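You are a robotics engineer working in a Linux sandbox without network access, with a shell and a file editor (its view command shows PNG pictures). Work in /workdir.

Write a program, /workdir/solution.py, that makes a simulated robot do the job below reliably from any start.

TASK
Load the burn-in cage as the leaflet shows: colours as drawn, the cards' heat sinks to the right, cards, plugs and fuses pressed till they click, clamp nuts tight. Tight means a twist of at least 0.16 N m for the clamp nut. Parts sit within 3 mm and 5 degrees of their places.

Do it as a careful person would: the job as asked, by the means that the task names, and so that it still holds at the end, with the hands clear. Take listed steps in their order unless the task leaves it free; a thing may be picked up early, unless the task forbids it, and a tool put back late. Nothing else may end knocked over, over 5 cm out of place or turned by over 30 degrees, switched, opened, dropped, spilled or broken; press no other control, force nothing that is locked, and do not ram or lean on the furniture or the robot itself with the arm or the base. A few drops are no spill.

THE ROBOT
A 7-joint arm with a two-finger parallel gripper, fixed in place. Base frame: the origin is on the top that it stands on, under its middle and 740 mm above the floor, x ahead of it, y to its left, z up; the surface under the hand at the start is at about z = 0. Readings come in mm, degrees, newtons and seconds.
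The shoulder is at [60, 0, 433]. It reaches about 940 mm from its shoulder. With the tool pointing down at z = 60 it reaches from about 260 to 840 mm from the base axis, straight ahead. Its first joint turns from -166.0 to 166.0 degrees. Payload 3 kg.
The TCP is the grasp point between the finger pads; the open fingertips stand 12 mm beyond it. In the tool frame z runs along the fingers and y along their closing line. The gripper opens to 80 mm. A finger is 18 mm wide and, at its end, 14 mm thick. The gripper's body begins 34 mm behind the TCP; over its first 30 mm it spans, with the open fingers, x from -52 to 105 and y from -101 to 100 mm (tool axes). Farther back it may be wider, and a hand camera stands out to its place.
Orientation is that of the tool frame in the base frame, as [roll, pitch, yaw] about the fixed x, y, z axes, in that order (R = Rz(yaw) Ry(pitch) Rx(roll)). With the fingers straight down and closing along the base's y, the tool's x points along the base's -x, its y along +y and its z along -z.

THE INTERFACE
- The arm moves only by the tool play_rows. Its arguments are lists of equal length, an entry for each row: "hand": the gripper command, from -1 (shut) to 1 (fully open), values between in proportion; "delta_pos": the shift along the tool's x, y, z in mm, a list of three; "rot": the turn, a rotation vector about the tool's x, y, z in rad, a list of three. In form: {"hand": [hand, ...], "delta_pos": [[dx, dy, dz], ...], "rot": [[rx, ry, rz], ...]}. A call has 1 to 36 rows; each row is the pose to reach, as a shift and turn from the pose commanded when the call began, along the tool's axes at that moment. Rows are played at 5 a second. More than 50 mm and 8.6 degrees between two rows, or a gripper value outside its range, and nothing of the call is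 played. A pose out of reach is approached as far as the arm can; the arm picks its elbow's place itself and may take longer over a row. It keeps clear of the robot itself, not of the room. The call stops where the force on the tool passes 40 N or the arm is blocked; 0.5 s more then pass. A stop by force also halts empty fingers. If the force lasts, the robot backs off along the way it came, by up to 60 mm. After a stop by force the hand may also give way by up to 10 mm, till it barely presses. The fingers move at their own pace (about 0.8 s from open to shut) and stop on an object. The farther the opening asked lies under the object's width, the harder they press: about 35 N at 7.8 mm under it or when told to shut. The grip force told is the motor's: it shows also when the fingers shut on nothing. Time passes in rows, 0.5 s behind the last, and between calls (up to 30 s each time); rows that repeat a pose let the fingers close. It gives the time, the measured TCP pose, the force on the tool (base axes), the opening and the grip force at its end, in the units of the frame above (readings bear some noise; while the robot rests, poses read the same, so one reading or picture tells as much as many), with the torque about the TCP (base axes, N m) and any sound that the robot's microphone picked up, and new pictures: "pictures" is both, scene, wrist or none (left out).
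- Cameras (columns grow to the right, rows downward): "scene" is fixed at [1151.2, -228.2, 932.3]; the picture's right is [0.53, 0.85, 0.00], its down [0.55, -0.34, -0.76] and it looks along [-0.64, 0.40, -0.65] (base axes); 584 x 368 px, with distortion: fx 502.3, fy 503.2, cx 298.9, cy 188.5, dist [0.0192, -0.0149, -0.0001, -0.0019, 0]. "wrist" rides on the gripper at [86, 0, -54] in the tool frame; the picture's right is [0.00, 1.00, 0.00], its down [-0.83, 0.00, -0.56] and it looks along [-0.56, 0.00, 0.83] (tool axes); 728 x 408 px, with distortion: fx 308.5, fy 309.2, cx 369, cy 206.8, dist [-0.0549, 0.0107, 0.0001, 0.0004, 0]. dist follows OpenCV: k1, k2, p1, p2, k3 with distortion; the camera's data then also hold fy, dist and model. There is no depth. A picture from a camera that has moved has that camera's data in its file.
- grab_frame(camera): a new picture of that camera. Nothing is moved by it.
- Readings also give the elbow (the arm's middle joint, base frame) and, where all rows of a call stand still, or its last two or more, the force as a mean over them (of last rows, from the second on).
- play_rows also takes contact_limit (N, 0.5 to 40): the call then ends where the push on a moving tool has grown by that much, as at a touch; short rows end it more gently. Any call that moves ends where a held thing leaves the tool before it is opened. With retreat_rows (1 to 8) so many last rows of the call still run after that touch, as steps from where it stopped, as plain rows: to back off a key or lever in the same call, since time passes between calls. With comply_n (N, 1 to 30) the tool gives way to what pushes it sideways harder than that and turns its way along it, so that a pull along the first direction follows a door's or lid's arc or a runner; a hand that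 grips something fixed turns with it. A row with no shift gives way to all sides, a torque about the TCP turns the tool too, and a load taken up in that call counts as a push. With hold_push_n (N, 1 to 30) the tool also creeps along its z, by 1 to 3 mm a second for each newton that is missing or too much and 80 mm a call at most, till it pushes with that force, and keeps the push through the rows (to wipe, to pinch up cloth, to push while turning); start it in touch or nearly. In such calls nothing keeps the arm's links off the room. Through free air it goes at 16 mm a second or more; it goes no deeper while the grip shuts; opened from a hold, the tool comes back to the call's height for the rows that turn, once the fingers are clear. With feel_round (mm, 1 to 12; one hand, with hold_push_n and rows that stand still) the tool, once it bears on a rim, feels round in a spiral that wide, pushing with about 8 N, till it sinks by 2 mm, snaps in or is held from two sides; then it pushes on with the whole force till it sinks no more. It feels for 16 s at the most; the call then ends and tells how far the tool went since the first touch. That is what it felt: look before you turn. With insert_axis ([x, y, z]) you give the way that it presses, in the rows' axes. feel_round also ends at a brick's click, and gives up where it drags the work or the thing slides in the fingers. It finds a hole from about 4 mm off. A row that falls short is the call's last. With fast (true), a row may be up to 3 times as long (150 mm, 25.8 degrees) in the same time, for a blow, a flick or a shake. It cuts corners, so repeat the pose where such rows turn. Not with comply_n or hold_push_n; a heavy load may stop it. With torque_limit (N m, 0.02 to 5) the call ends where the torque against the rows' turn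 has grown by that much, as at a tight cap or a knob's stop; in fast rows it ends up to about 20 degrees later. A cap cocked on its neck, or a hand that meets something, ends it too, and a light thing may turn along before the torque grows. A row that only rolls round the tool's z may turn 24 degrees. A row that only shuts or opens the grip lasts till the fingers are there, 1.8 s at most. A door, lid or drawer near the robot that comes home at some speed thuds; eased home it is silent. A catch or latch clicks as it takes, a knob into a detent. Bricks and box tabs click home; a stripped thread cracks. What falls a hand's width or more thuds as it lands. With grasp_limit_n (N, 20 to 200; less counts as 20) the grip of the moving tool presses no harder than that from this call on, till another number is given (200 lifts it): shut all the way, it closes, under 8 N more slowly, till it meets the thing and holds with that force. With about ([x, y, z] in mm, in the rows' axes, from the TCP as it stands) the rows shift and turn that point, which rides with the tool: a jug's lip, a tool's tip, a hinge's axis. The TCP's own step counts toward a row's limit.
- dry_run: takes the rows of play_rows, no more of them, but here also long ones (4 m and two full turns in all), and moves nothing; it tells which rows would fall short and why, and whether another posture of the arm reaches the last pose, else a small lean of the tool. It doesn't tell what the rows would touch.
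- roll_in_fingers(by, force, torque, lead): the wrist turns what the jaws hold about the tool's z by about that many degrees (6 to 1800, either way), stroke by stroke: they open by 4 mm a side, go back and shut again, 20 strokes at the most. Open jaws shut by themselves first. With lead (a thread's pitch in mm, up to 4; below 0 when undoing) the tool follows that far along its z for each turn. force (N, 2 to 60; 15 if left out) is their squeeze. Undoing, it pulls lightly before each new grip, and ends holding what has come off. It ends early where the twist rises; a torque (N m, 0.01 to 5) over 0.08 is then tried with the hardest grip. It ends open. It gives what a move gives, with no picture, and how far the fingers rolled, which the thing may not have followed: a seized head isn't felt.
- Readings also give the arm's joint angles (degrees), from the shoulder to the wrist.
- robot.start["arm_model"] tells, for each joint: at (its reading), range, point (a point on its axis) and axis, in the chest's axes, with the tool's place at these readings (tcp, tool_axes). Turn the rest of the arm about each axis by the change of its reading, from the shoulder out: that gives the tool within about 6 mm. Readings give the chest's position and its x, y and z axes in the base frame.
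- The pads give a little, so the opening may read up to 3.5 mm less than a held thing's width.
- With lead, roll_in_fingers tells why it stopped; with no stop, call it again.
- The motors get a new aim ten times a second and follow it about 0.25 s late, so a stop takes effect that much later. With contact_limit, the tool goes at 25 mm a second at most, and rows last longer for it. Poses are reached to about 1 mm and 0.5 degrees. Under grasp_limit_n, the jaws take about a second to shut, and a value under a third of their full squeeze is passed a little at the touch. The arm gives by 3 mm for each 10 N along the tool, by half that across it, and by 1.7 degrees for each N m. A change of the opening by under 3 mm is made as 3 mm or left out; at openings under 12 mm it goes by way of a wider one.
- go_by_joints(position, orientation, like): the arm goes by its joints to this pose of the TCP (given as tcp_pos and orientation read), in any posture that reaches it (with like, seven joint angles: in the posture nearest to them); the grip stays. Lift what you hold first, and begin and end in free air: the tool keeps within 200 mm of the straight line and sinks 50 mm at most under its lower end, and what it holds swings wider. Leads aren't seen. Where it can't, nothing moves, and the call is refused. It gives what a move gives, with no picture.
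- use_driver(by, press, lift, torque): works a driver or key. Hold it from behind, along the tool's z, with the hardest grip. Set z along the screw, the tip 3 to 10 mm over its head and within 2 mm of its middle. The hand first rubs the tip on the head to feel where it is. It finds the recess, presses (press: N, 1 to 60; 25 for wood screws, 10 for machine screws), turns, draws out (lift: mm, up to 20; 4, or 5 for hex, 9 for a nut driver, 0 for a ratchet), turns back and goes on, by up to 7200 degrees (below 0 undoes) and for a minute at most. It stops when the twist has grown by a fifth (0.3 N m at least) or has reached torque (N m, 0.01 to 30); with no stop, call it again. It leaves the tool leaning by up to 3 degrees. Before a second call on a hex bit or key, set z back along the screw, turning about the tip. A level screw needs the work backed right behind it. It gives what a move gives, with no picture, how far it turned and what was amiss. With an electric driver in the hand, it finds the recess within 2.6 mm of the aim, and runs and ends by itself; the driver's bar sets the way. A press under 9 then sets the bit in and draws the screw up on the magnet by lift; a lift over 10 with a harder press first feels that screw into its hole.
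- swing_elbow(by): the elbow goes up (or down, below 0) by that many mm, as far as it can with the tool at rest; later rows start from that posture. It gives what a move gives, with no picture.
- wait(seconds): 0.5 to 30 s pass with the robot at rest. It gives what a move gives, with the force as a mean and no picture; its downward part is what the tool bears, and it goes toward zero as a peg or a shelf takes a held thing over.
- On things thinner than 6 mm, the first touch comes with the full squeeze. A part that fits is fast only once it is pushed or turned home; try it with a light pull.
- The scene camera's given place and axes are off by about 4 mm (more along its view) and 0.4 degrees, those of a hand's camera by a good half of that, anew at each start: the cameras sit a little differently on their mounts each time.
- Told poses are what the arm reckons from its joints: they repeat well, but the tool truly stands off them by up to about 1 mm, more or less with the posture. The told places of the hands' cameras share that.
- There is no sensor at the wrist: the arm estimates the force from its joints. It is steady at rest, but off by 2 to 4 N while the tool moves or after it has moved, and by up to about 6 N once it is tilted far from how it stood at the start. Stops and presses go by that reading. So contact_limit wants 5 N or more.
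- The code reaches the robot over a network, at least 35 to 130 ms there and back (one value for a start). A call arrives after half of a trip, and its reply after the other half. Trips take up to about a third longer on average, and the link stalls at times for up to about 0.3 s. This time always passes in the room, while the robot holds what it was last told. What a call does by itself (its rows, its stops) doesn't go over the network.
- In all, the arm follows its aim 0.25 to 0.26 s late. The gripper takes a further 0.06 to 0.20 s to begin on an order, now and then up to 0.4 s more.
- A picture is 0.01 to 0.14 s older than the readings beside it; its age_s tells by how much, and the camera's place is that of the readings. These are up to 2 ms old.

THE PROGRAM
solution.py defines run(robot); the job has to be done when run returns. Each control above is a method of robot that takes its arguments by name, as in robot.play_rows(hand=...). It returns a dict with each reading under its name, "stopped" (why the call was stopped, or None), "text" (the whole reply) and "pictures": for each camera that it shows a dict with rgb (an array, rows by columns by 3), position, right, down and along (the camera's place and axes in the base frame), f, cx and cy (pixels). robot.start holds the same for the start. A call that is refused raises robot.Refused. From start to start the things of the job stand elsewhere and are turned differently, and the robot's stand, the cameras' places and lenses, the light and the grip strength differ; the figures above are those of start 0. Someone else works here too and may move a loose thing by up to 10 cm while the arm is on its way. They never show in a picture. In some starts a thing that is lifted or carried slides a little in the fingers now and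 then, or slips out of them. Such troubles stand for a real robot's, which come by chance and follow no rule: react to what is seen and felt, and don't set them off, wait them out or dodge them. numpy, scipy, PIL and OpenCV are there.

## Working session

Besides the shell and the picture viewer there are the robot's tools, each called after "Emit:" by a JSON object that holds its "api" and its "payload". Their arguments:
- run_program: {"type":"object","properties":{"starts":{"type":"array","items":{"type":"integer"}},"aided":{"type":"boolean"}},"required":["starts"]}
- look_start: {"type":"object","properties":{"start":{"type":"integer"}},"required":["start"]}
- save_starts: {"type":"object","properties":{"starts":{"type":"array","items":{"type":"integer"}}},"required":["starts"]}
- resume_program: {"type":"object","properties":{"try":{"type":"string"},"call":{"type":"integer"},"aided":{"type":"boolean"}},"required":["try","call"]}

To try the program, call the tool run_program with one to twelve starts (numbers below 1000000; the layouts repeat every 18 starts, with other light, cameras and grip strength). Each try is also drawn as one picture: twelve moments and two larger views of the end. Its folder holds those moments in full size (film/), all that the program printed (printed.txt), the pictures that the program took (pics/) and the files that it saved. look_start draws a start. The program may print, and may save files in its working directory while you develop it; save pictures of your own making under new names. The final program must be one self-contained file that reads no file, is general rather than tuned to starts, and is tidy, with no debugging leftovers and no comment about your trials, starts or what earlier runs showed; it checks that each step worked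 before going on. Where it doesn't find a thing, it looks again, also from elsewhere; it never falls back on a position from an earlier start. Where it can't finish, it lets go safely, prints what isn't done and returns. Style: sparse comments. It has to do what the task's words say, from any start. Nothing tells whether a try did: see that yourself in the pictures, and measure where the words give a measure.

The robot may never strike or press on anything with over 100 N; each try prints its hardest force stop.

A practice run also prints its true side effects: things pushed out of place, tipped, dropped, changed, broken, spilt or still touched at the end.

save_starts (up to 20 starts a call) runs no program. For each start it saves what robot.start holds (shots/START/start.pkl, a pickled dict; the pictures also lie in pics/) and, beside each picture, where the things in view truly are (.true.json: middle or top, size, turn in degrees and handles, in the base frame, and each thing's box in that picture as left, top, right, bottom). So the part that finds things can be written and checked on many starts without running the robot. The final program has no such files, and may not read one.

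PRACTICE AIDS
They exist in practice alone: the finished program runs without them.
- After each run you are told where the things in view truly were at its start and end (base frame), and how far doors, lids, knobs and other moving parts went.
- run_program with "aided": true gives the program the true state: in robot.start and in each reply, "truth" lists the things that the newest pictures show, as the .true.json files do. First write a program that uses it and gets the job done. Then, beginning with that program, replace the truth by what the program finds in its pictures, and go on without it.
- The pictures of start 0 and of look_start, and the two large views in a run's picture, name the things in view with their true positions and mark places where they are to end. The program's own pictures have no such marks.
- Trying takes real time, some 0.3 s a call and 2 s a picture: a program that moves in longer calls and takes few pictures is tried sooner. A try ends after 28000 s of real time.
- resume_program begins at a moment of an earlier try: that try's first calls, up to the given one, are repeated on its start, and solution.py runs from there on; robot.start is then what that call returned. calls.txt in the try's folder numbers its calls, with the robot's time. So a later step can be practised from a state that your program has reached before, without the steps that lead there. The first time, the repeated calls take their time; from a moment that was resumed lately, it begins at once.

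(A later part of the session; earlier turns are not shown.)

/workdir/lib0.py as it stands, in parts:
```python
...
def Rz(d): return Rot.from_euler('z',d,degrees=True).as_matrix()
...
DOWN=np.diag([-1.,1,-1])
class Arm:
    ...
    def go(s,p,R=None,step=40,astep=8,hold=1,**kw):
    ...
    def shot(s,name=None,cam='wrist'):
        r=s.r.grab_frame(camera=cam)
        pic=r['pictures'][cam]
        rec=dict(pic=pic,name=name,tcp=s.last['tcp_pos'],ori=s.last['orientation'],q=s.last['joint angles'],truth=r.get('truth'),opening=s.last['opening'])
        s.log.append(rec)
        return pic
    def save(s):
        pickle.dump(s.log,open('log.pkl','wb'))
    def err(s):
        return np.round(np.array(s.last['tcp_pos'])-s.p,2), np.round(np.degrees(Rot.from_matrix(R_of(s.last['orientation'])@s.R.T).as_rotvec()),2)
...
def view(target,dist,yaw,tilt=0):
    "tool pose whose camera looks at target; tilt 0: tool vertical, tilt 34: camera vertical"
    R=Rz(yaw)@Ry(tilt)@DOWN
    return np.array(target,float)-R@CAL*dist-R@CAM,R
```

View /workdir/v/a.png

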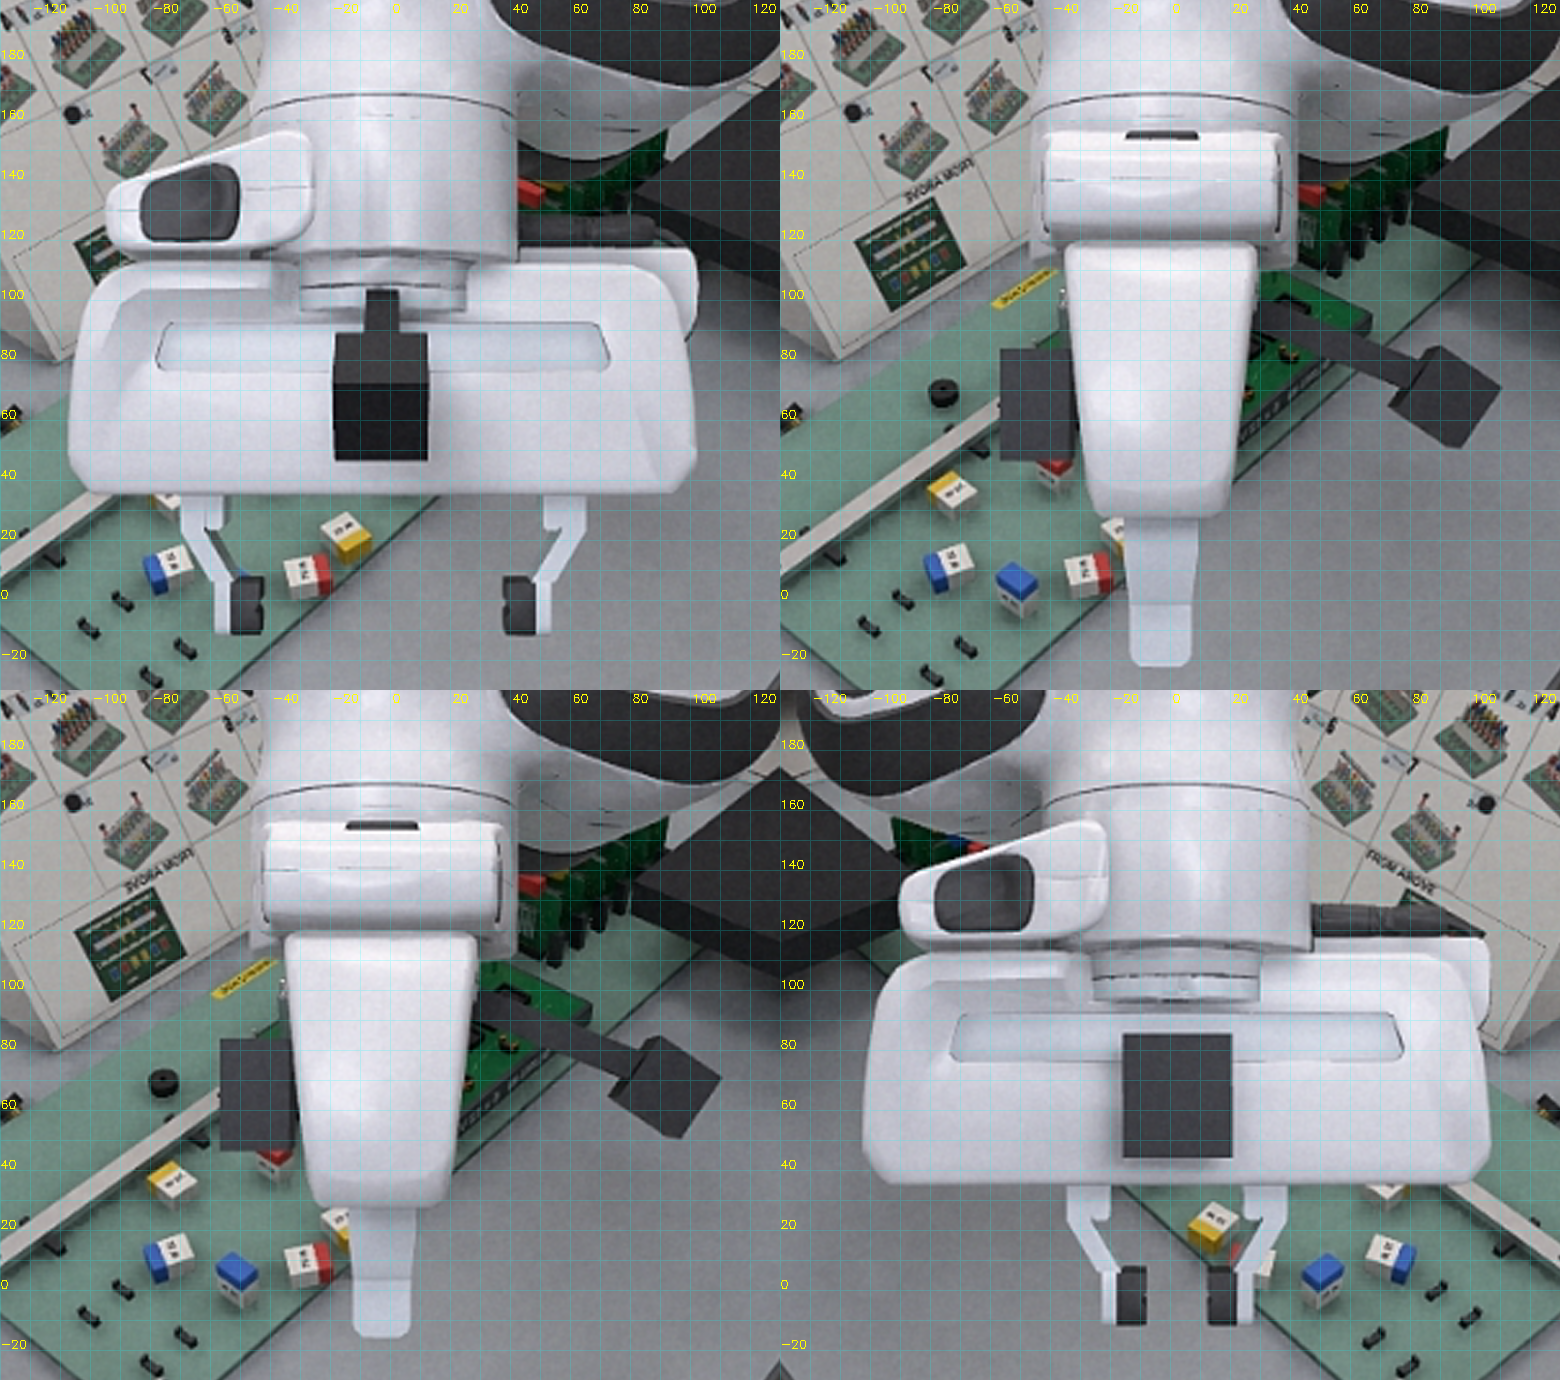

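View /workdir/v/b.png

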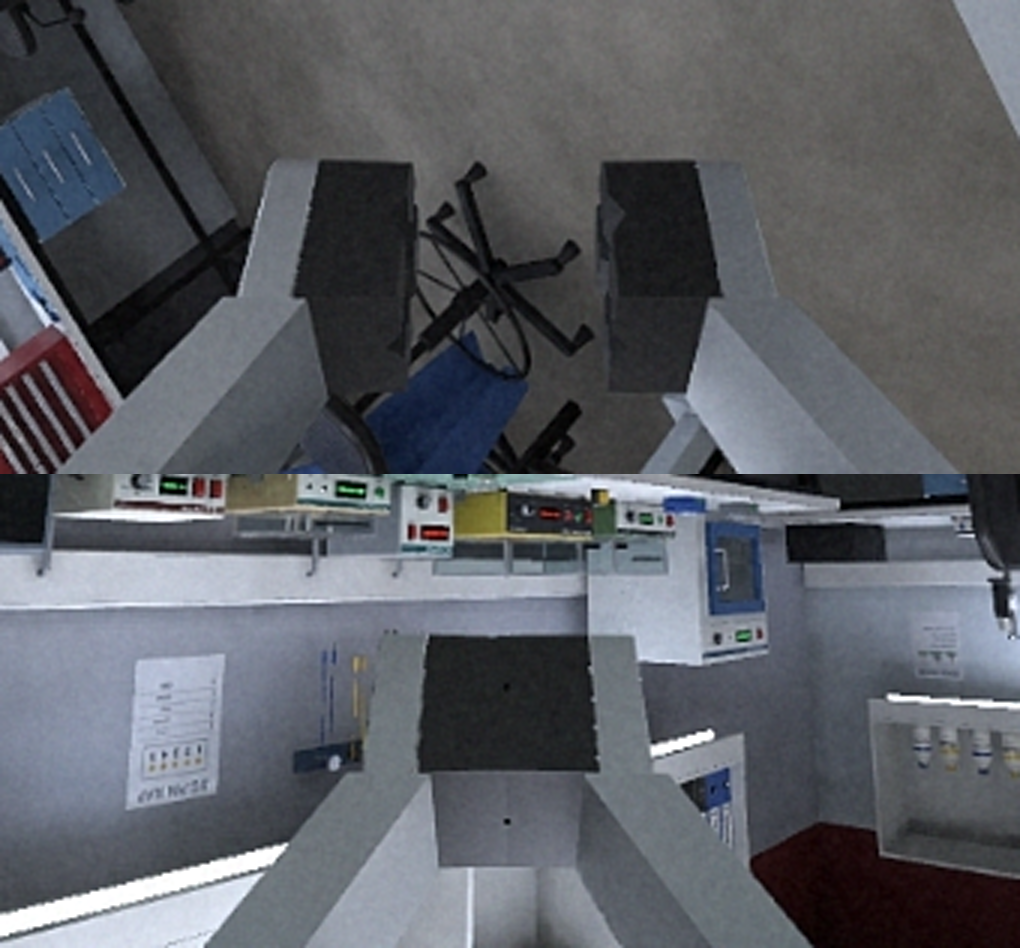

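```bash
cd /workdir; cat > e3.py <<'E'
def run(robot):
    a=Arm(robot)
    V=[((250,285,30),250,90,34),((250,285,30),250,0,30),((250,285,30),230,90,0),((250,300,30),230,0,0),((250,300,30),230,180,0),((250,285,30),230,-90,0),
       ((205,225,35),125,90,5),((295,225,35),125,90,5),((295,235,35),125,-90,0),((300,225,35),130,180,0),((300,225,35),140,180,-30),((300,225,35),130,-90,-30),
       ((340,320,70),170,180,-30),((356,323,120),130,180,-20),((82,305,55),170,180,-35),((10,305,80),140,90,0),((82,305,55),170,100,-20),((40,410,58),130,90,10),((60,410,40),150,140,-20),
       ((520,460,15),130,60,-10),((480,277,25),130,0,-25),((617,158,5),125,0,0),((600,245,10),130,0,0),((600,357,20),130,0,0),((440,357,20),130,0,0),((440,357,20),150,90,-30),
       ((-100,170,100),250,150,0),((-100,170,200),300,190,-40),((300,620,200),330,90,-10),((450,620,100),330,60,-10)]
    for v in V:
        p,R=view(*v)
        z=max(a.p[2],p[2],230)
        a.go([a.p[0],a.p[1],z],hold=0)
        y0=np.degrees(np.arctan2(-a.R[1,0],-a.R[0,0])); y0=a.__dict__.get('yaw',0)
        if abs(v[2]-y0)>120:
            for t in (.33,.67): a.go([a.p[0]+(p[0]-a.p[0])*t,a.p[1]+(p[1]-a.p[1])*t,z],Rz(y0+(v[2]-y0)*t)@DOWN,hold=0)
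        a.yaw=v[2]
        a.go([p[0],p[1],z],R,hold=0); r=a.go(p,R,hold=3)
        print(v,p.round(),a.err(),r['joint angles'],r['time'])
        a.shot()
    a.save()
E
cat lib0.py e3.py > solution.py; python3 -c "
from lib0 import *
exec(open('e3.py').read().split('for v in V')[0].replace('def run(robot):','if 1:').replace('a=Arm(robot)',''))
for v in V: print(v,view(*v)[0].round())
"
```

```text
((250, 285, 30), 250, 90, 34) [250. 325. 187.]
((250, 285, 30), 250, 0, 30) [279. 285. 190.]
((250, 285, 30), 230, 90, 0) [250. 242. 166.]
((250, 300, 30), 230, 0, 0) [207. 300. 166.]
((250, 300, 30), 230, 180, 0) [293. 300. 166.]
((250, 285, 30), 230, -90, 0) [250. 328. 166.]
((205, 225, 35), 125, 90, 5) [205. 245.  83.]
((295, 225, 35), 125, 90, 5) [295. 245.  83.]
((295, 235, 35), 125, -90, 0) [295. 219.  84.]
((300, 225, 35), 130, 180, 0) [287. 225.  89.]
((300, 225, 35), 140, 180, -30) [325. 225.  92.]
((300, 225, 35), 130, -90, -30) [300. 241.  88.]
((340, 320, 70), 170, 180, -30) [392. 320. 140.]
((356, 323, 120), 130, 180, -20) [362. 323. 175.]
((82, 305, 55), 170, 180, -35) [139. 305. 120.]
((10, 305, 80), 140, 90, 0) [ 10. 312. 142.]
((82, 305, 55), 170, 100, -20) [ 89. 267. 133.]
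((40, 410, 58), 130, 90, 10) [ 40. 432. 108.]
((60, 410, 40), 150, 140, -20) [ 77. 396. 106.]
((520, 460, 15), 130, 60, -10) [522. 463.  70.]
((480, 277, 25), 130, 0, -25) [469. 277.  79.]
((617, 158, 5), 125, 0, 0) [633. 158.  54.]
((600, 245, 10), 130, 0, 0) [613. 245.  64.]
((600, 357, 20), 130, 0, 0) [613. 357.  74.]
((440, 357, 20), 130, 0, 0) [453. 357.  74.]
((440, 357, 20), 150, 90, -30) [440. 323.  82.]
((-100, 170, 100), 250, 150, 0) [-53. 143. 253.]
((-100, 170, 200), 300, 190, -40) [ 85. 203. 296.]
((300, 620, 200), 330, 90, -10) [300. 484. 398.]
((450, 620, 100), 330, 60, -10) [382. 502. 298.]
```

```bash
cd /workdir; sed -i 's/((-100,170,100),250,150,0),((-100,170,200),300,190,-40),/((-60,260,100),330,170,-10),/' e3.py; cat lib0.py e3.py > solution.py
```

```text
(no output)
```

Emit:
{"api": "run_program", "payload": {"starts": [0]}}

```text
start 0: the program ran to its end; ended at 194 s after 130 calls; force stops 2, the hardest at 40 N; side effects: none; picture: runs/005_start0/film.png
truly, at the start (base frame, mm): card guide middle [-3.0, 383.0, 33.0], turned 0.0 degrees; card guide middle [-3.0, 439.0, 33.0], turned -180.0 degrees; hold-down bar middle [515.0, 357.0, 20.0], turned 0.0 degrees; red driver card middle [10.0, 305.0, 50.0], turned 0.0 degrees; red load plug middle [480.0, 215.0, 23.0], turned 0.0 degrees; blue driver card middle [-98.0, 305.0, 50.0], turned 0.0 degrees; blue load plug middle [530.0, 277.0, 23.0], turned 0.0 degrees; yellow driver card middle [46.0, 305.0, 50.0], turned 0.0 degrees; yellow load plug middle [436.0, 236.0, 16.0], turned 0.0 degrees; yellow driver card middle [-62.0, 305.0, 50.0], turned 0.0 degrees; yellow load plug middle [480.0, 277.0, 23.0], turned 0.0 degrees; red driver card middle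 [82.0, 305.0, 50.0], turned 0.0 degrees; red load plug middle [416.0, 282.0, 16.0], turned 19.0 degrees; blue driver card middle [-26.0, 305.0, 50.0], turned 0.0 degrees; blue load plug middle [495.0, 158.0, 8.0], turned -44.0 degrees; cartridge fuse middle [617.0, 158.0, 5.0], turned 50.0 degrees
truly, at the end (base frame, mm): card guide middle [-3.0, 383.0, 33.0], turned 0.0 degrees; card guide middle [-3.0, 439.0, 33.0], turned 180.0 degrees; hold-down bar middle [515.0, 357.0, 20.0], turned 0.0 degrees; red driver card middle [10.0, 305.0, 50.0], turned 0.0 degrees; red load plug middle [480.0, 215.0, 23.0], turned 0.0 degrees; blue driver card middle [-98.0, 305.0, 50.0], turned 0.0 degrees; blue load plug middle [530.0, 277.0, 23.0], turned 0.0 degrees; yellow driver card middle [46.0, 305.0, 50.0], turned 0.0 degrees; yellow load plug middle [436.0, 236.0, 16.0], turned 0.0 degrees; yellow driver card middle [-62.0, 305.0, 50.0], turned 0.0 degrees; yellow load plug middle [480.0, 277.0, 23.0], turned 0.0 degrees; red driver card middle [82.0, 305.0, 50.0], turned 0.0 degrees; red load plug middle [416.0, 282.0, 16.0], turned 19.0 degrees; blue driver card middle [-26.0, 305.0, 50.0], turned 0.0 degrees; blue load plug middle [495.0, 158.0, 8.0], turned -44.0 degrees; cartridge fuse middle [617.0, 158.0, 5.0], turned 50.0 degrees
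[139. 305. 120.] (array([-0.28,  0.4 ,  0.64]), array([-0.08, -0.1 ,  0.06])) [-18.3, 51.6, 56.9, 155.3, -43.3, 31.2, -98.0] 117.9
((10, 305, 80), 140, 90, 0) [ 10. 312. 142.] (array([-0.1 ,  0.98,  1.12]), array([ 0.1,  0.1, -0.1])) [-34.2, -14.0, 148.1, 163.4, 58.8, 8.7, -33.8] 124.6
((82, 305, 55), 170, 100, -20) [ 89. 267. 133.] (array([-54.7 ,  18.49,  44.39]), array([-13.99,  -0.98,  -7.03])) [24.7, -1.9, 86.8, 173.9, 56.7, 0.6, -38.0] 129.4
STOP stopped in row 5: the force on the tool passed its limit at 40 N (the readings are from after the stop); the commanded pose is now the measured one
((40, 410, 58), 130, 90, 10) [ 40. 432. 108.] (array([0., 0., 0.]), array([0., 0., 0.])) [-40.1, -46.9, 140.1, 124.7, 45.3, 52.7, -18.2] 133.7
((60, 410, 40), 150, 140, -20) [ 77. 396. 106.] (array([ 0.17, -0.43,  0.29]), array([-0.47, -0.13,  0.2 ])) [38.7, 33.9, 40.9, 156.8, 16.3, -11.9, -83.4] 139.5
((520, 460, 15), 130, 60, -10) [522. 463.  70.] (array([-0.03,  0.21, -0.34]), array([-0.32, -0.16,  0.35])) [34.7, 50.9, 9.2, 104.3, -14.5, 16.3, -6.8] 146.4
((480, 277, 25), 130, 0, -25) [469. 277.  79.] (array([-0.21,  0.  ,  0.83]), array([-0.45, -0.2 ,  0.09])) [79.0, 50.2, -44.7, 137.9, -40.9, -20.2, 92.4] 152.3
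((617, 158, 5), 125, 0, 0) [633. 158.  54.] (array([0.15, 0.3 , 1.62]), array([-0.1, -0.2,  0.3])) [20.8, 47.0, -4.6, 111.3, 8.6, 21.8, 9.4] 157.5
((600, 245, 10), 130, 0, 0) [613. 245.  64.] (array([-0.14, -0.1 ,  0.69]), array([-0.2, -0.1,  0.2])) [27.6, 46.8, -3.3, 109.5, 5.4, 23.8, 20.3] 162.6
((600, 357, 20), 130, 0, 0) [613. 357.  74.] (array([-0.14,  0.3 ,  0.59]), array([-0.2, -0.1,  0.2])) [35.8, 51.6, -2.9, 96.8, 3.8, 31.7, 30.5] 167.3
((440, 357, 20), 130, 0, 0) [453. 357.  74.] (array([-0.44,  0.5 ,  0.49]), array([-0.2, -0.1,  0.2])) [44.8, 38.5, -1.9, 126.1, 3.3, 15.5, 40.0] 172.1
((440, 357, 20), 150, 90, -30) [440. 323.  82.] (array([-0.7 ,  0.05,  0.08]), array([-0.3 , -0.09,  0.05])) [-10.4, 51.2, 47.4, 136.3, 42.2, -10.8, -112.4] 178.6
((-60, 260, 100), 330, 170, -10) [ 74. 236. 298.] (array([65.4 , 16.11,  0.39]), array([  2.59,   2.46, -14.06])) [19.1, -64.6, 56.2, 173.7, 65.3, 75.9, -134.9] 184.3
((300, 620, 200), 330, 90, -10) [300. 484. 398.] (array([121.6 , -50.54,  -0.61]), array([  2.53,   2.46, -13.86])) [-46.4, -22.9, 89.9, 123.5, 40.3, 53.8, -54.3] 189.6
((450, 620, 100), 330, 60, -10) [382. 502. 298.] (array([120.28, -66.55,  -3.51]), array([  2.71,   2.4 , -13.95])) [-75.2, -39.6, 113.7, 115.4, 56.2, 48.9, -37.4] 193.5
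```

```bash
cd /workdir; head -17 runs/005_start0/printed.txt | cut -c1-220; grep -n -i stop runs/005_start0/calls.txt; ls runs/005_start0/film
```

```text
((250, 285, 30), 250, 90, 34) [250. 325. 187.] (array([-0.3 , -0.23,  0.19]), array([ 0.  ,  0.17, -0.21])) [71.7, 15.6, -6.4, 138.4, -13.8, 58.2, -14.1] 5.6
((250, 285, 30), 250, 0, 30) [279. 285. 190.] (array([-0.48, -0.5 ,  0.06]), array([-0. , -0.1, -0. ])) [57.7, 9.4, -12.2, 148.0, 30.5, 49.4, 19.7] 11.1
((250, 285, 30), 230, 90, 0) [250. 242. 166.] (array([-0.1 , -0.14, -0.01]), array([0.1, 0.3, 0.1])) [67.3, 2.3, -13.6, 171.3, 7.0, 6.7, -43.4] 16.6
((250, 300, 30), 230, 0, 0) [207. 300. 166.] (array([-0.74, -0.6 ,  0.09]), array([-0.2, -0.1, -0.1])) [55.6, 4.7, 7.1, 166.9, -5.2, 8.6, 67.9] 22.1
((250, 300, 30), 230, 180, 0) [293. 300. 166.] (array([ 0.14, -0.1 ,  0.49]), array([ 0. ,  0.2, -0.1])) [73.2, 9.8, -17.7, 158.5, 14.3, 12.8, -138.2] 31.1
((250, 285, 30), 230, -90, 0) [250. 328. 166.] (array([-0.8 , -0.16,  0.39]), array([-0.2,  0.1, -0.2])) [-44.0, -26.8, 116.8, 153.7, 61.9, 27.2, 106.7] 42.8
((205, 225, 35), 125, 90, 5) [205. 245.  83.] (array([-0.8 , -0.49,  0.19]), array([-0.2 ,  0.1 , -0.11])) [27.1, 26.6, 15.4, 157.0, -85.5, 10.7, 37.0] 53.0
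((295, 225, 35), 125, 90, 5) [295. 245.  83.] (array([-0.3 , -0.19,  0.39]), array([-0.  ,  0.1 , -0.01])) [20.5, 27.3, 13.4, 152.0, -68.5, 11.1, 10.9] 58.3
((295, 235, 35), 125, -90, 0) [295. 219.  84.] (array([-0.6 , -0.35,  0.42]), array([ 0. , -0. ,  0.2])) [-78.7, -35.2, 142.3, 152.6, 94.9, 20.7, 63.7] 68.4
((300, 225, 35), 130, 180, 0) [287. 225.  89.] (array([-0.06, -0.2 ,  0.59]), array([ 0. ,  0.1, -0.2])) [46.9, 24.5, -8.6, 162.8, -27.5, -7.9, -113.6] 80.9
STOP stopped in row 6: the force on the tool passed its limit at 40 N (the readings are from after the stop); the commanded pose is now the measured one
((300, 225, 35), 140, 180, -30) [325. 225.  92.] (array([0., 0., 0.]), array([0., 0., 0.])) [19.5, 26.0, 13.8, 144.9, 17.0, 36.9, -162.8] 85.3
((300, 225, 35), 130, -90, -30) [300. 241.  88.] (array([-0.3 , -0.65, -0.11]), array([-0. , -0. , -0.1])) [-50.1, -63.7, 121.8, 142.2, 59.2, 52.9, 107.1] 97.5
((340, 320, 70), 170, 180, -30) [392. 320. 140.] (array([ 0.24, -0.6 , -0.12]), array([ 0.17,  0.1 , -0.4 ])) [-26.3, 58.9, 61.6, 124.2, -39.6, 59.4, -115.9] 109.7
((356, 323, 120), 130, 180, -20) [362. 323. 175.] (array([ 0.06, -0.3 ,  0.19]), array([ 0. ,  0.2, -0.1])) [-30.0, 49.5, 67.2, 134.9, -44.0, 51.6, -108.1] 113.4
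((82, 305, 55), 170, 180, -35) [139. 305. 120.] (array([-0.28,  0.4 ,  0.64]), array([-0.08, -0.1 ,  0.06])) [-18.3, 51.6, 56.9, 155.3, -43.3, 31.2, -98.0] 117.9
((10, 305, 80), 140, 90, 0) [ 10. 312. 142.] (array([-0.1 ,  0.98,  1.12]), array([ 0.1,  0.1, -0.1])) [-34.2, -14.0, 148.1, 163.4, 58.8, 8.7, -33.8] 124.6
00_0s.png
01_17s.png
02_27s.png
03_48s.png
04_62s.png
05_82s.png
06_96s.png
07_114s.png
08_129s.png
09_155s.png
10_174s.png
11_194s.png
```

View /workdir/runs/005_start0/film.png

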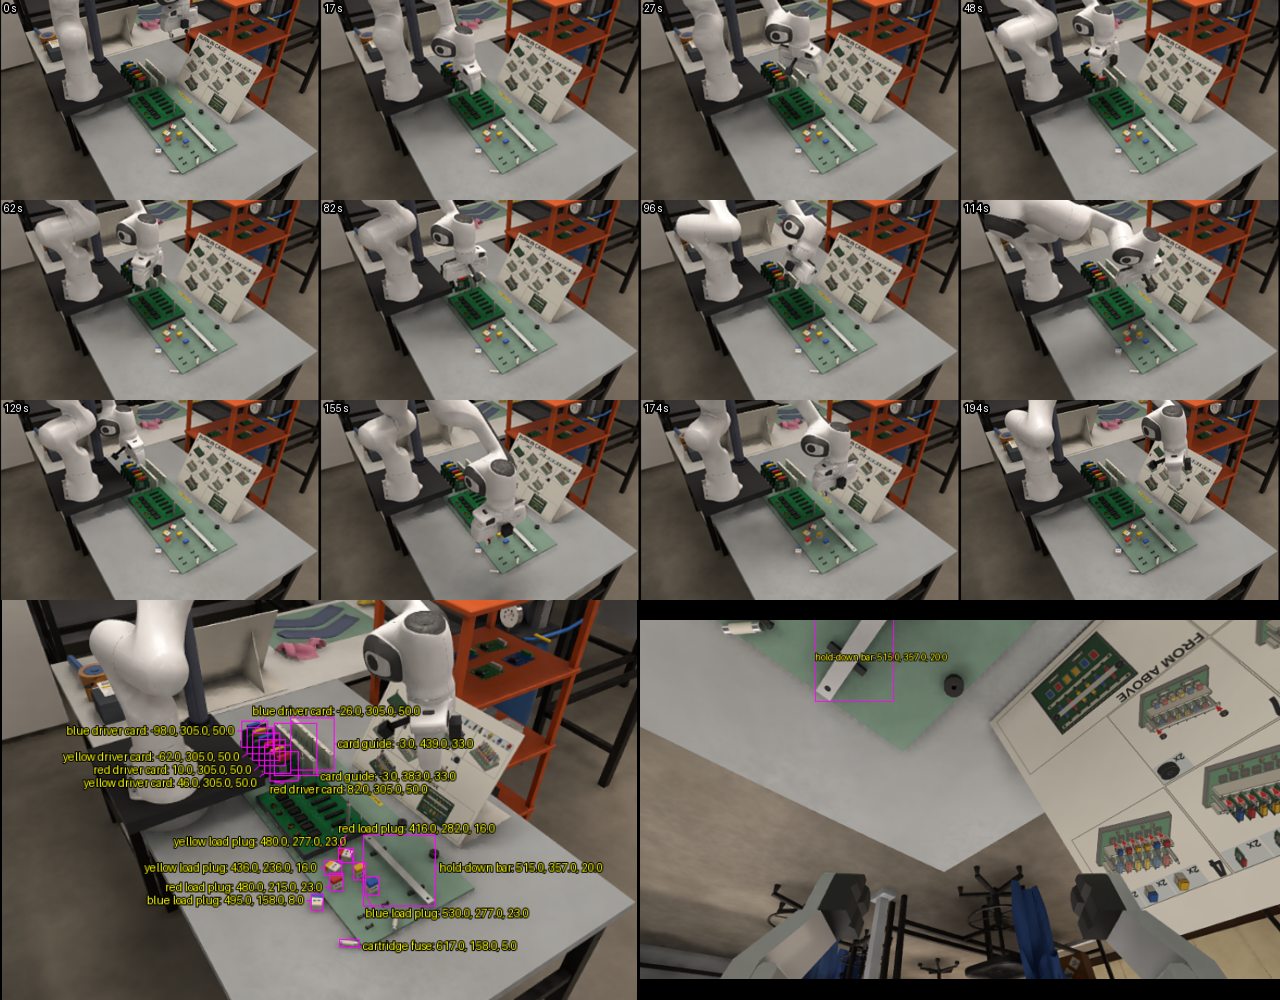

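```bash
cd /workdir; python3 -c "
from tools import *
L=pickle.load(open('runs/005_start0/log.pkl','rb'))
def g(i,r,s): 
    im=L[i]['pic']['rgb'][r[1]:r[3],r[0]:r[2],::-1]; im=(255*(im/255.)**.65).astype(np.uint8)
    return cv2.resize(im,None,fx=s,fy=s,interpolation=cv2.INTER_CUBIC)
cv2.imwrite('v/a.png',np.vstack([np.hstack([g(7,(230,100,490,330),3),g(9,(230,80,490,310),3)]),np.hstack([g(11,(230,90,490,320),3),g(13,(230,90,490,320),3)])]))
cv2.imwrite('v/b.png',np.vstack([np.hstack([g(14,(230,90,490,320),3),g(15,(230,80,490,310),3)]),np.hstack([g(18,(230,90,490,320),3),g(19,(230,90,490,320),3)])]))
"
```

```text
(no output)
```

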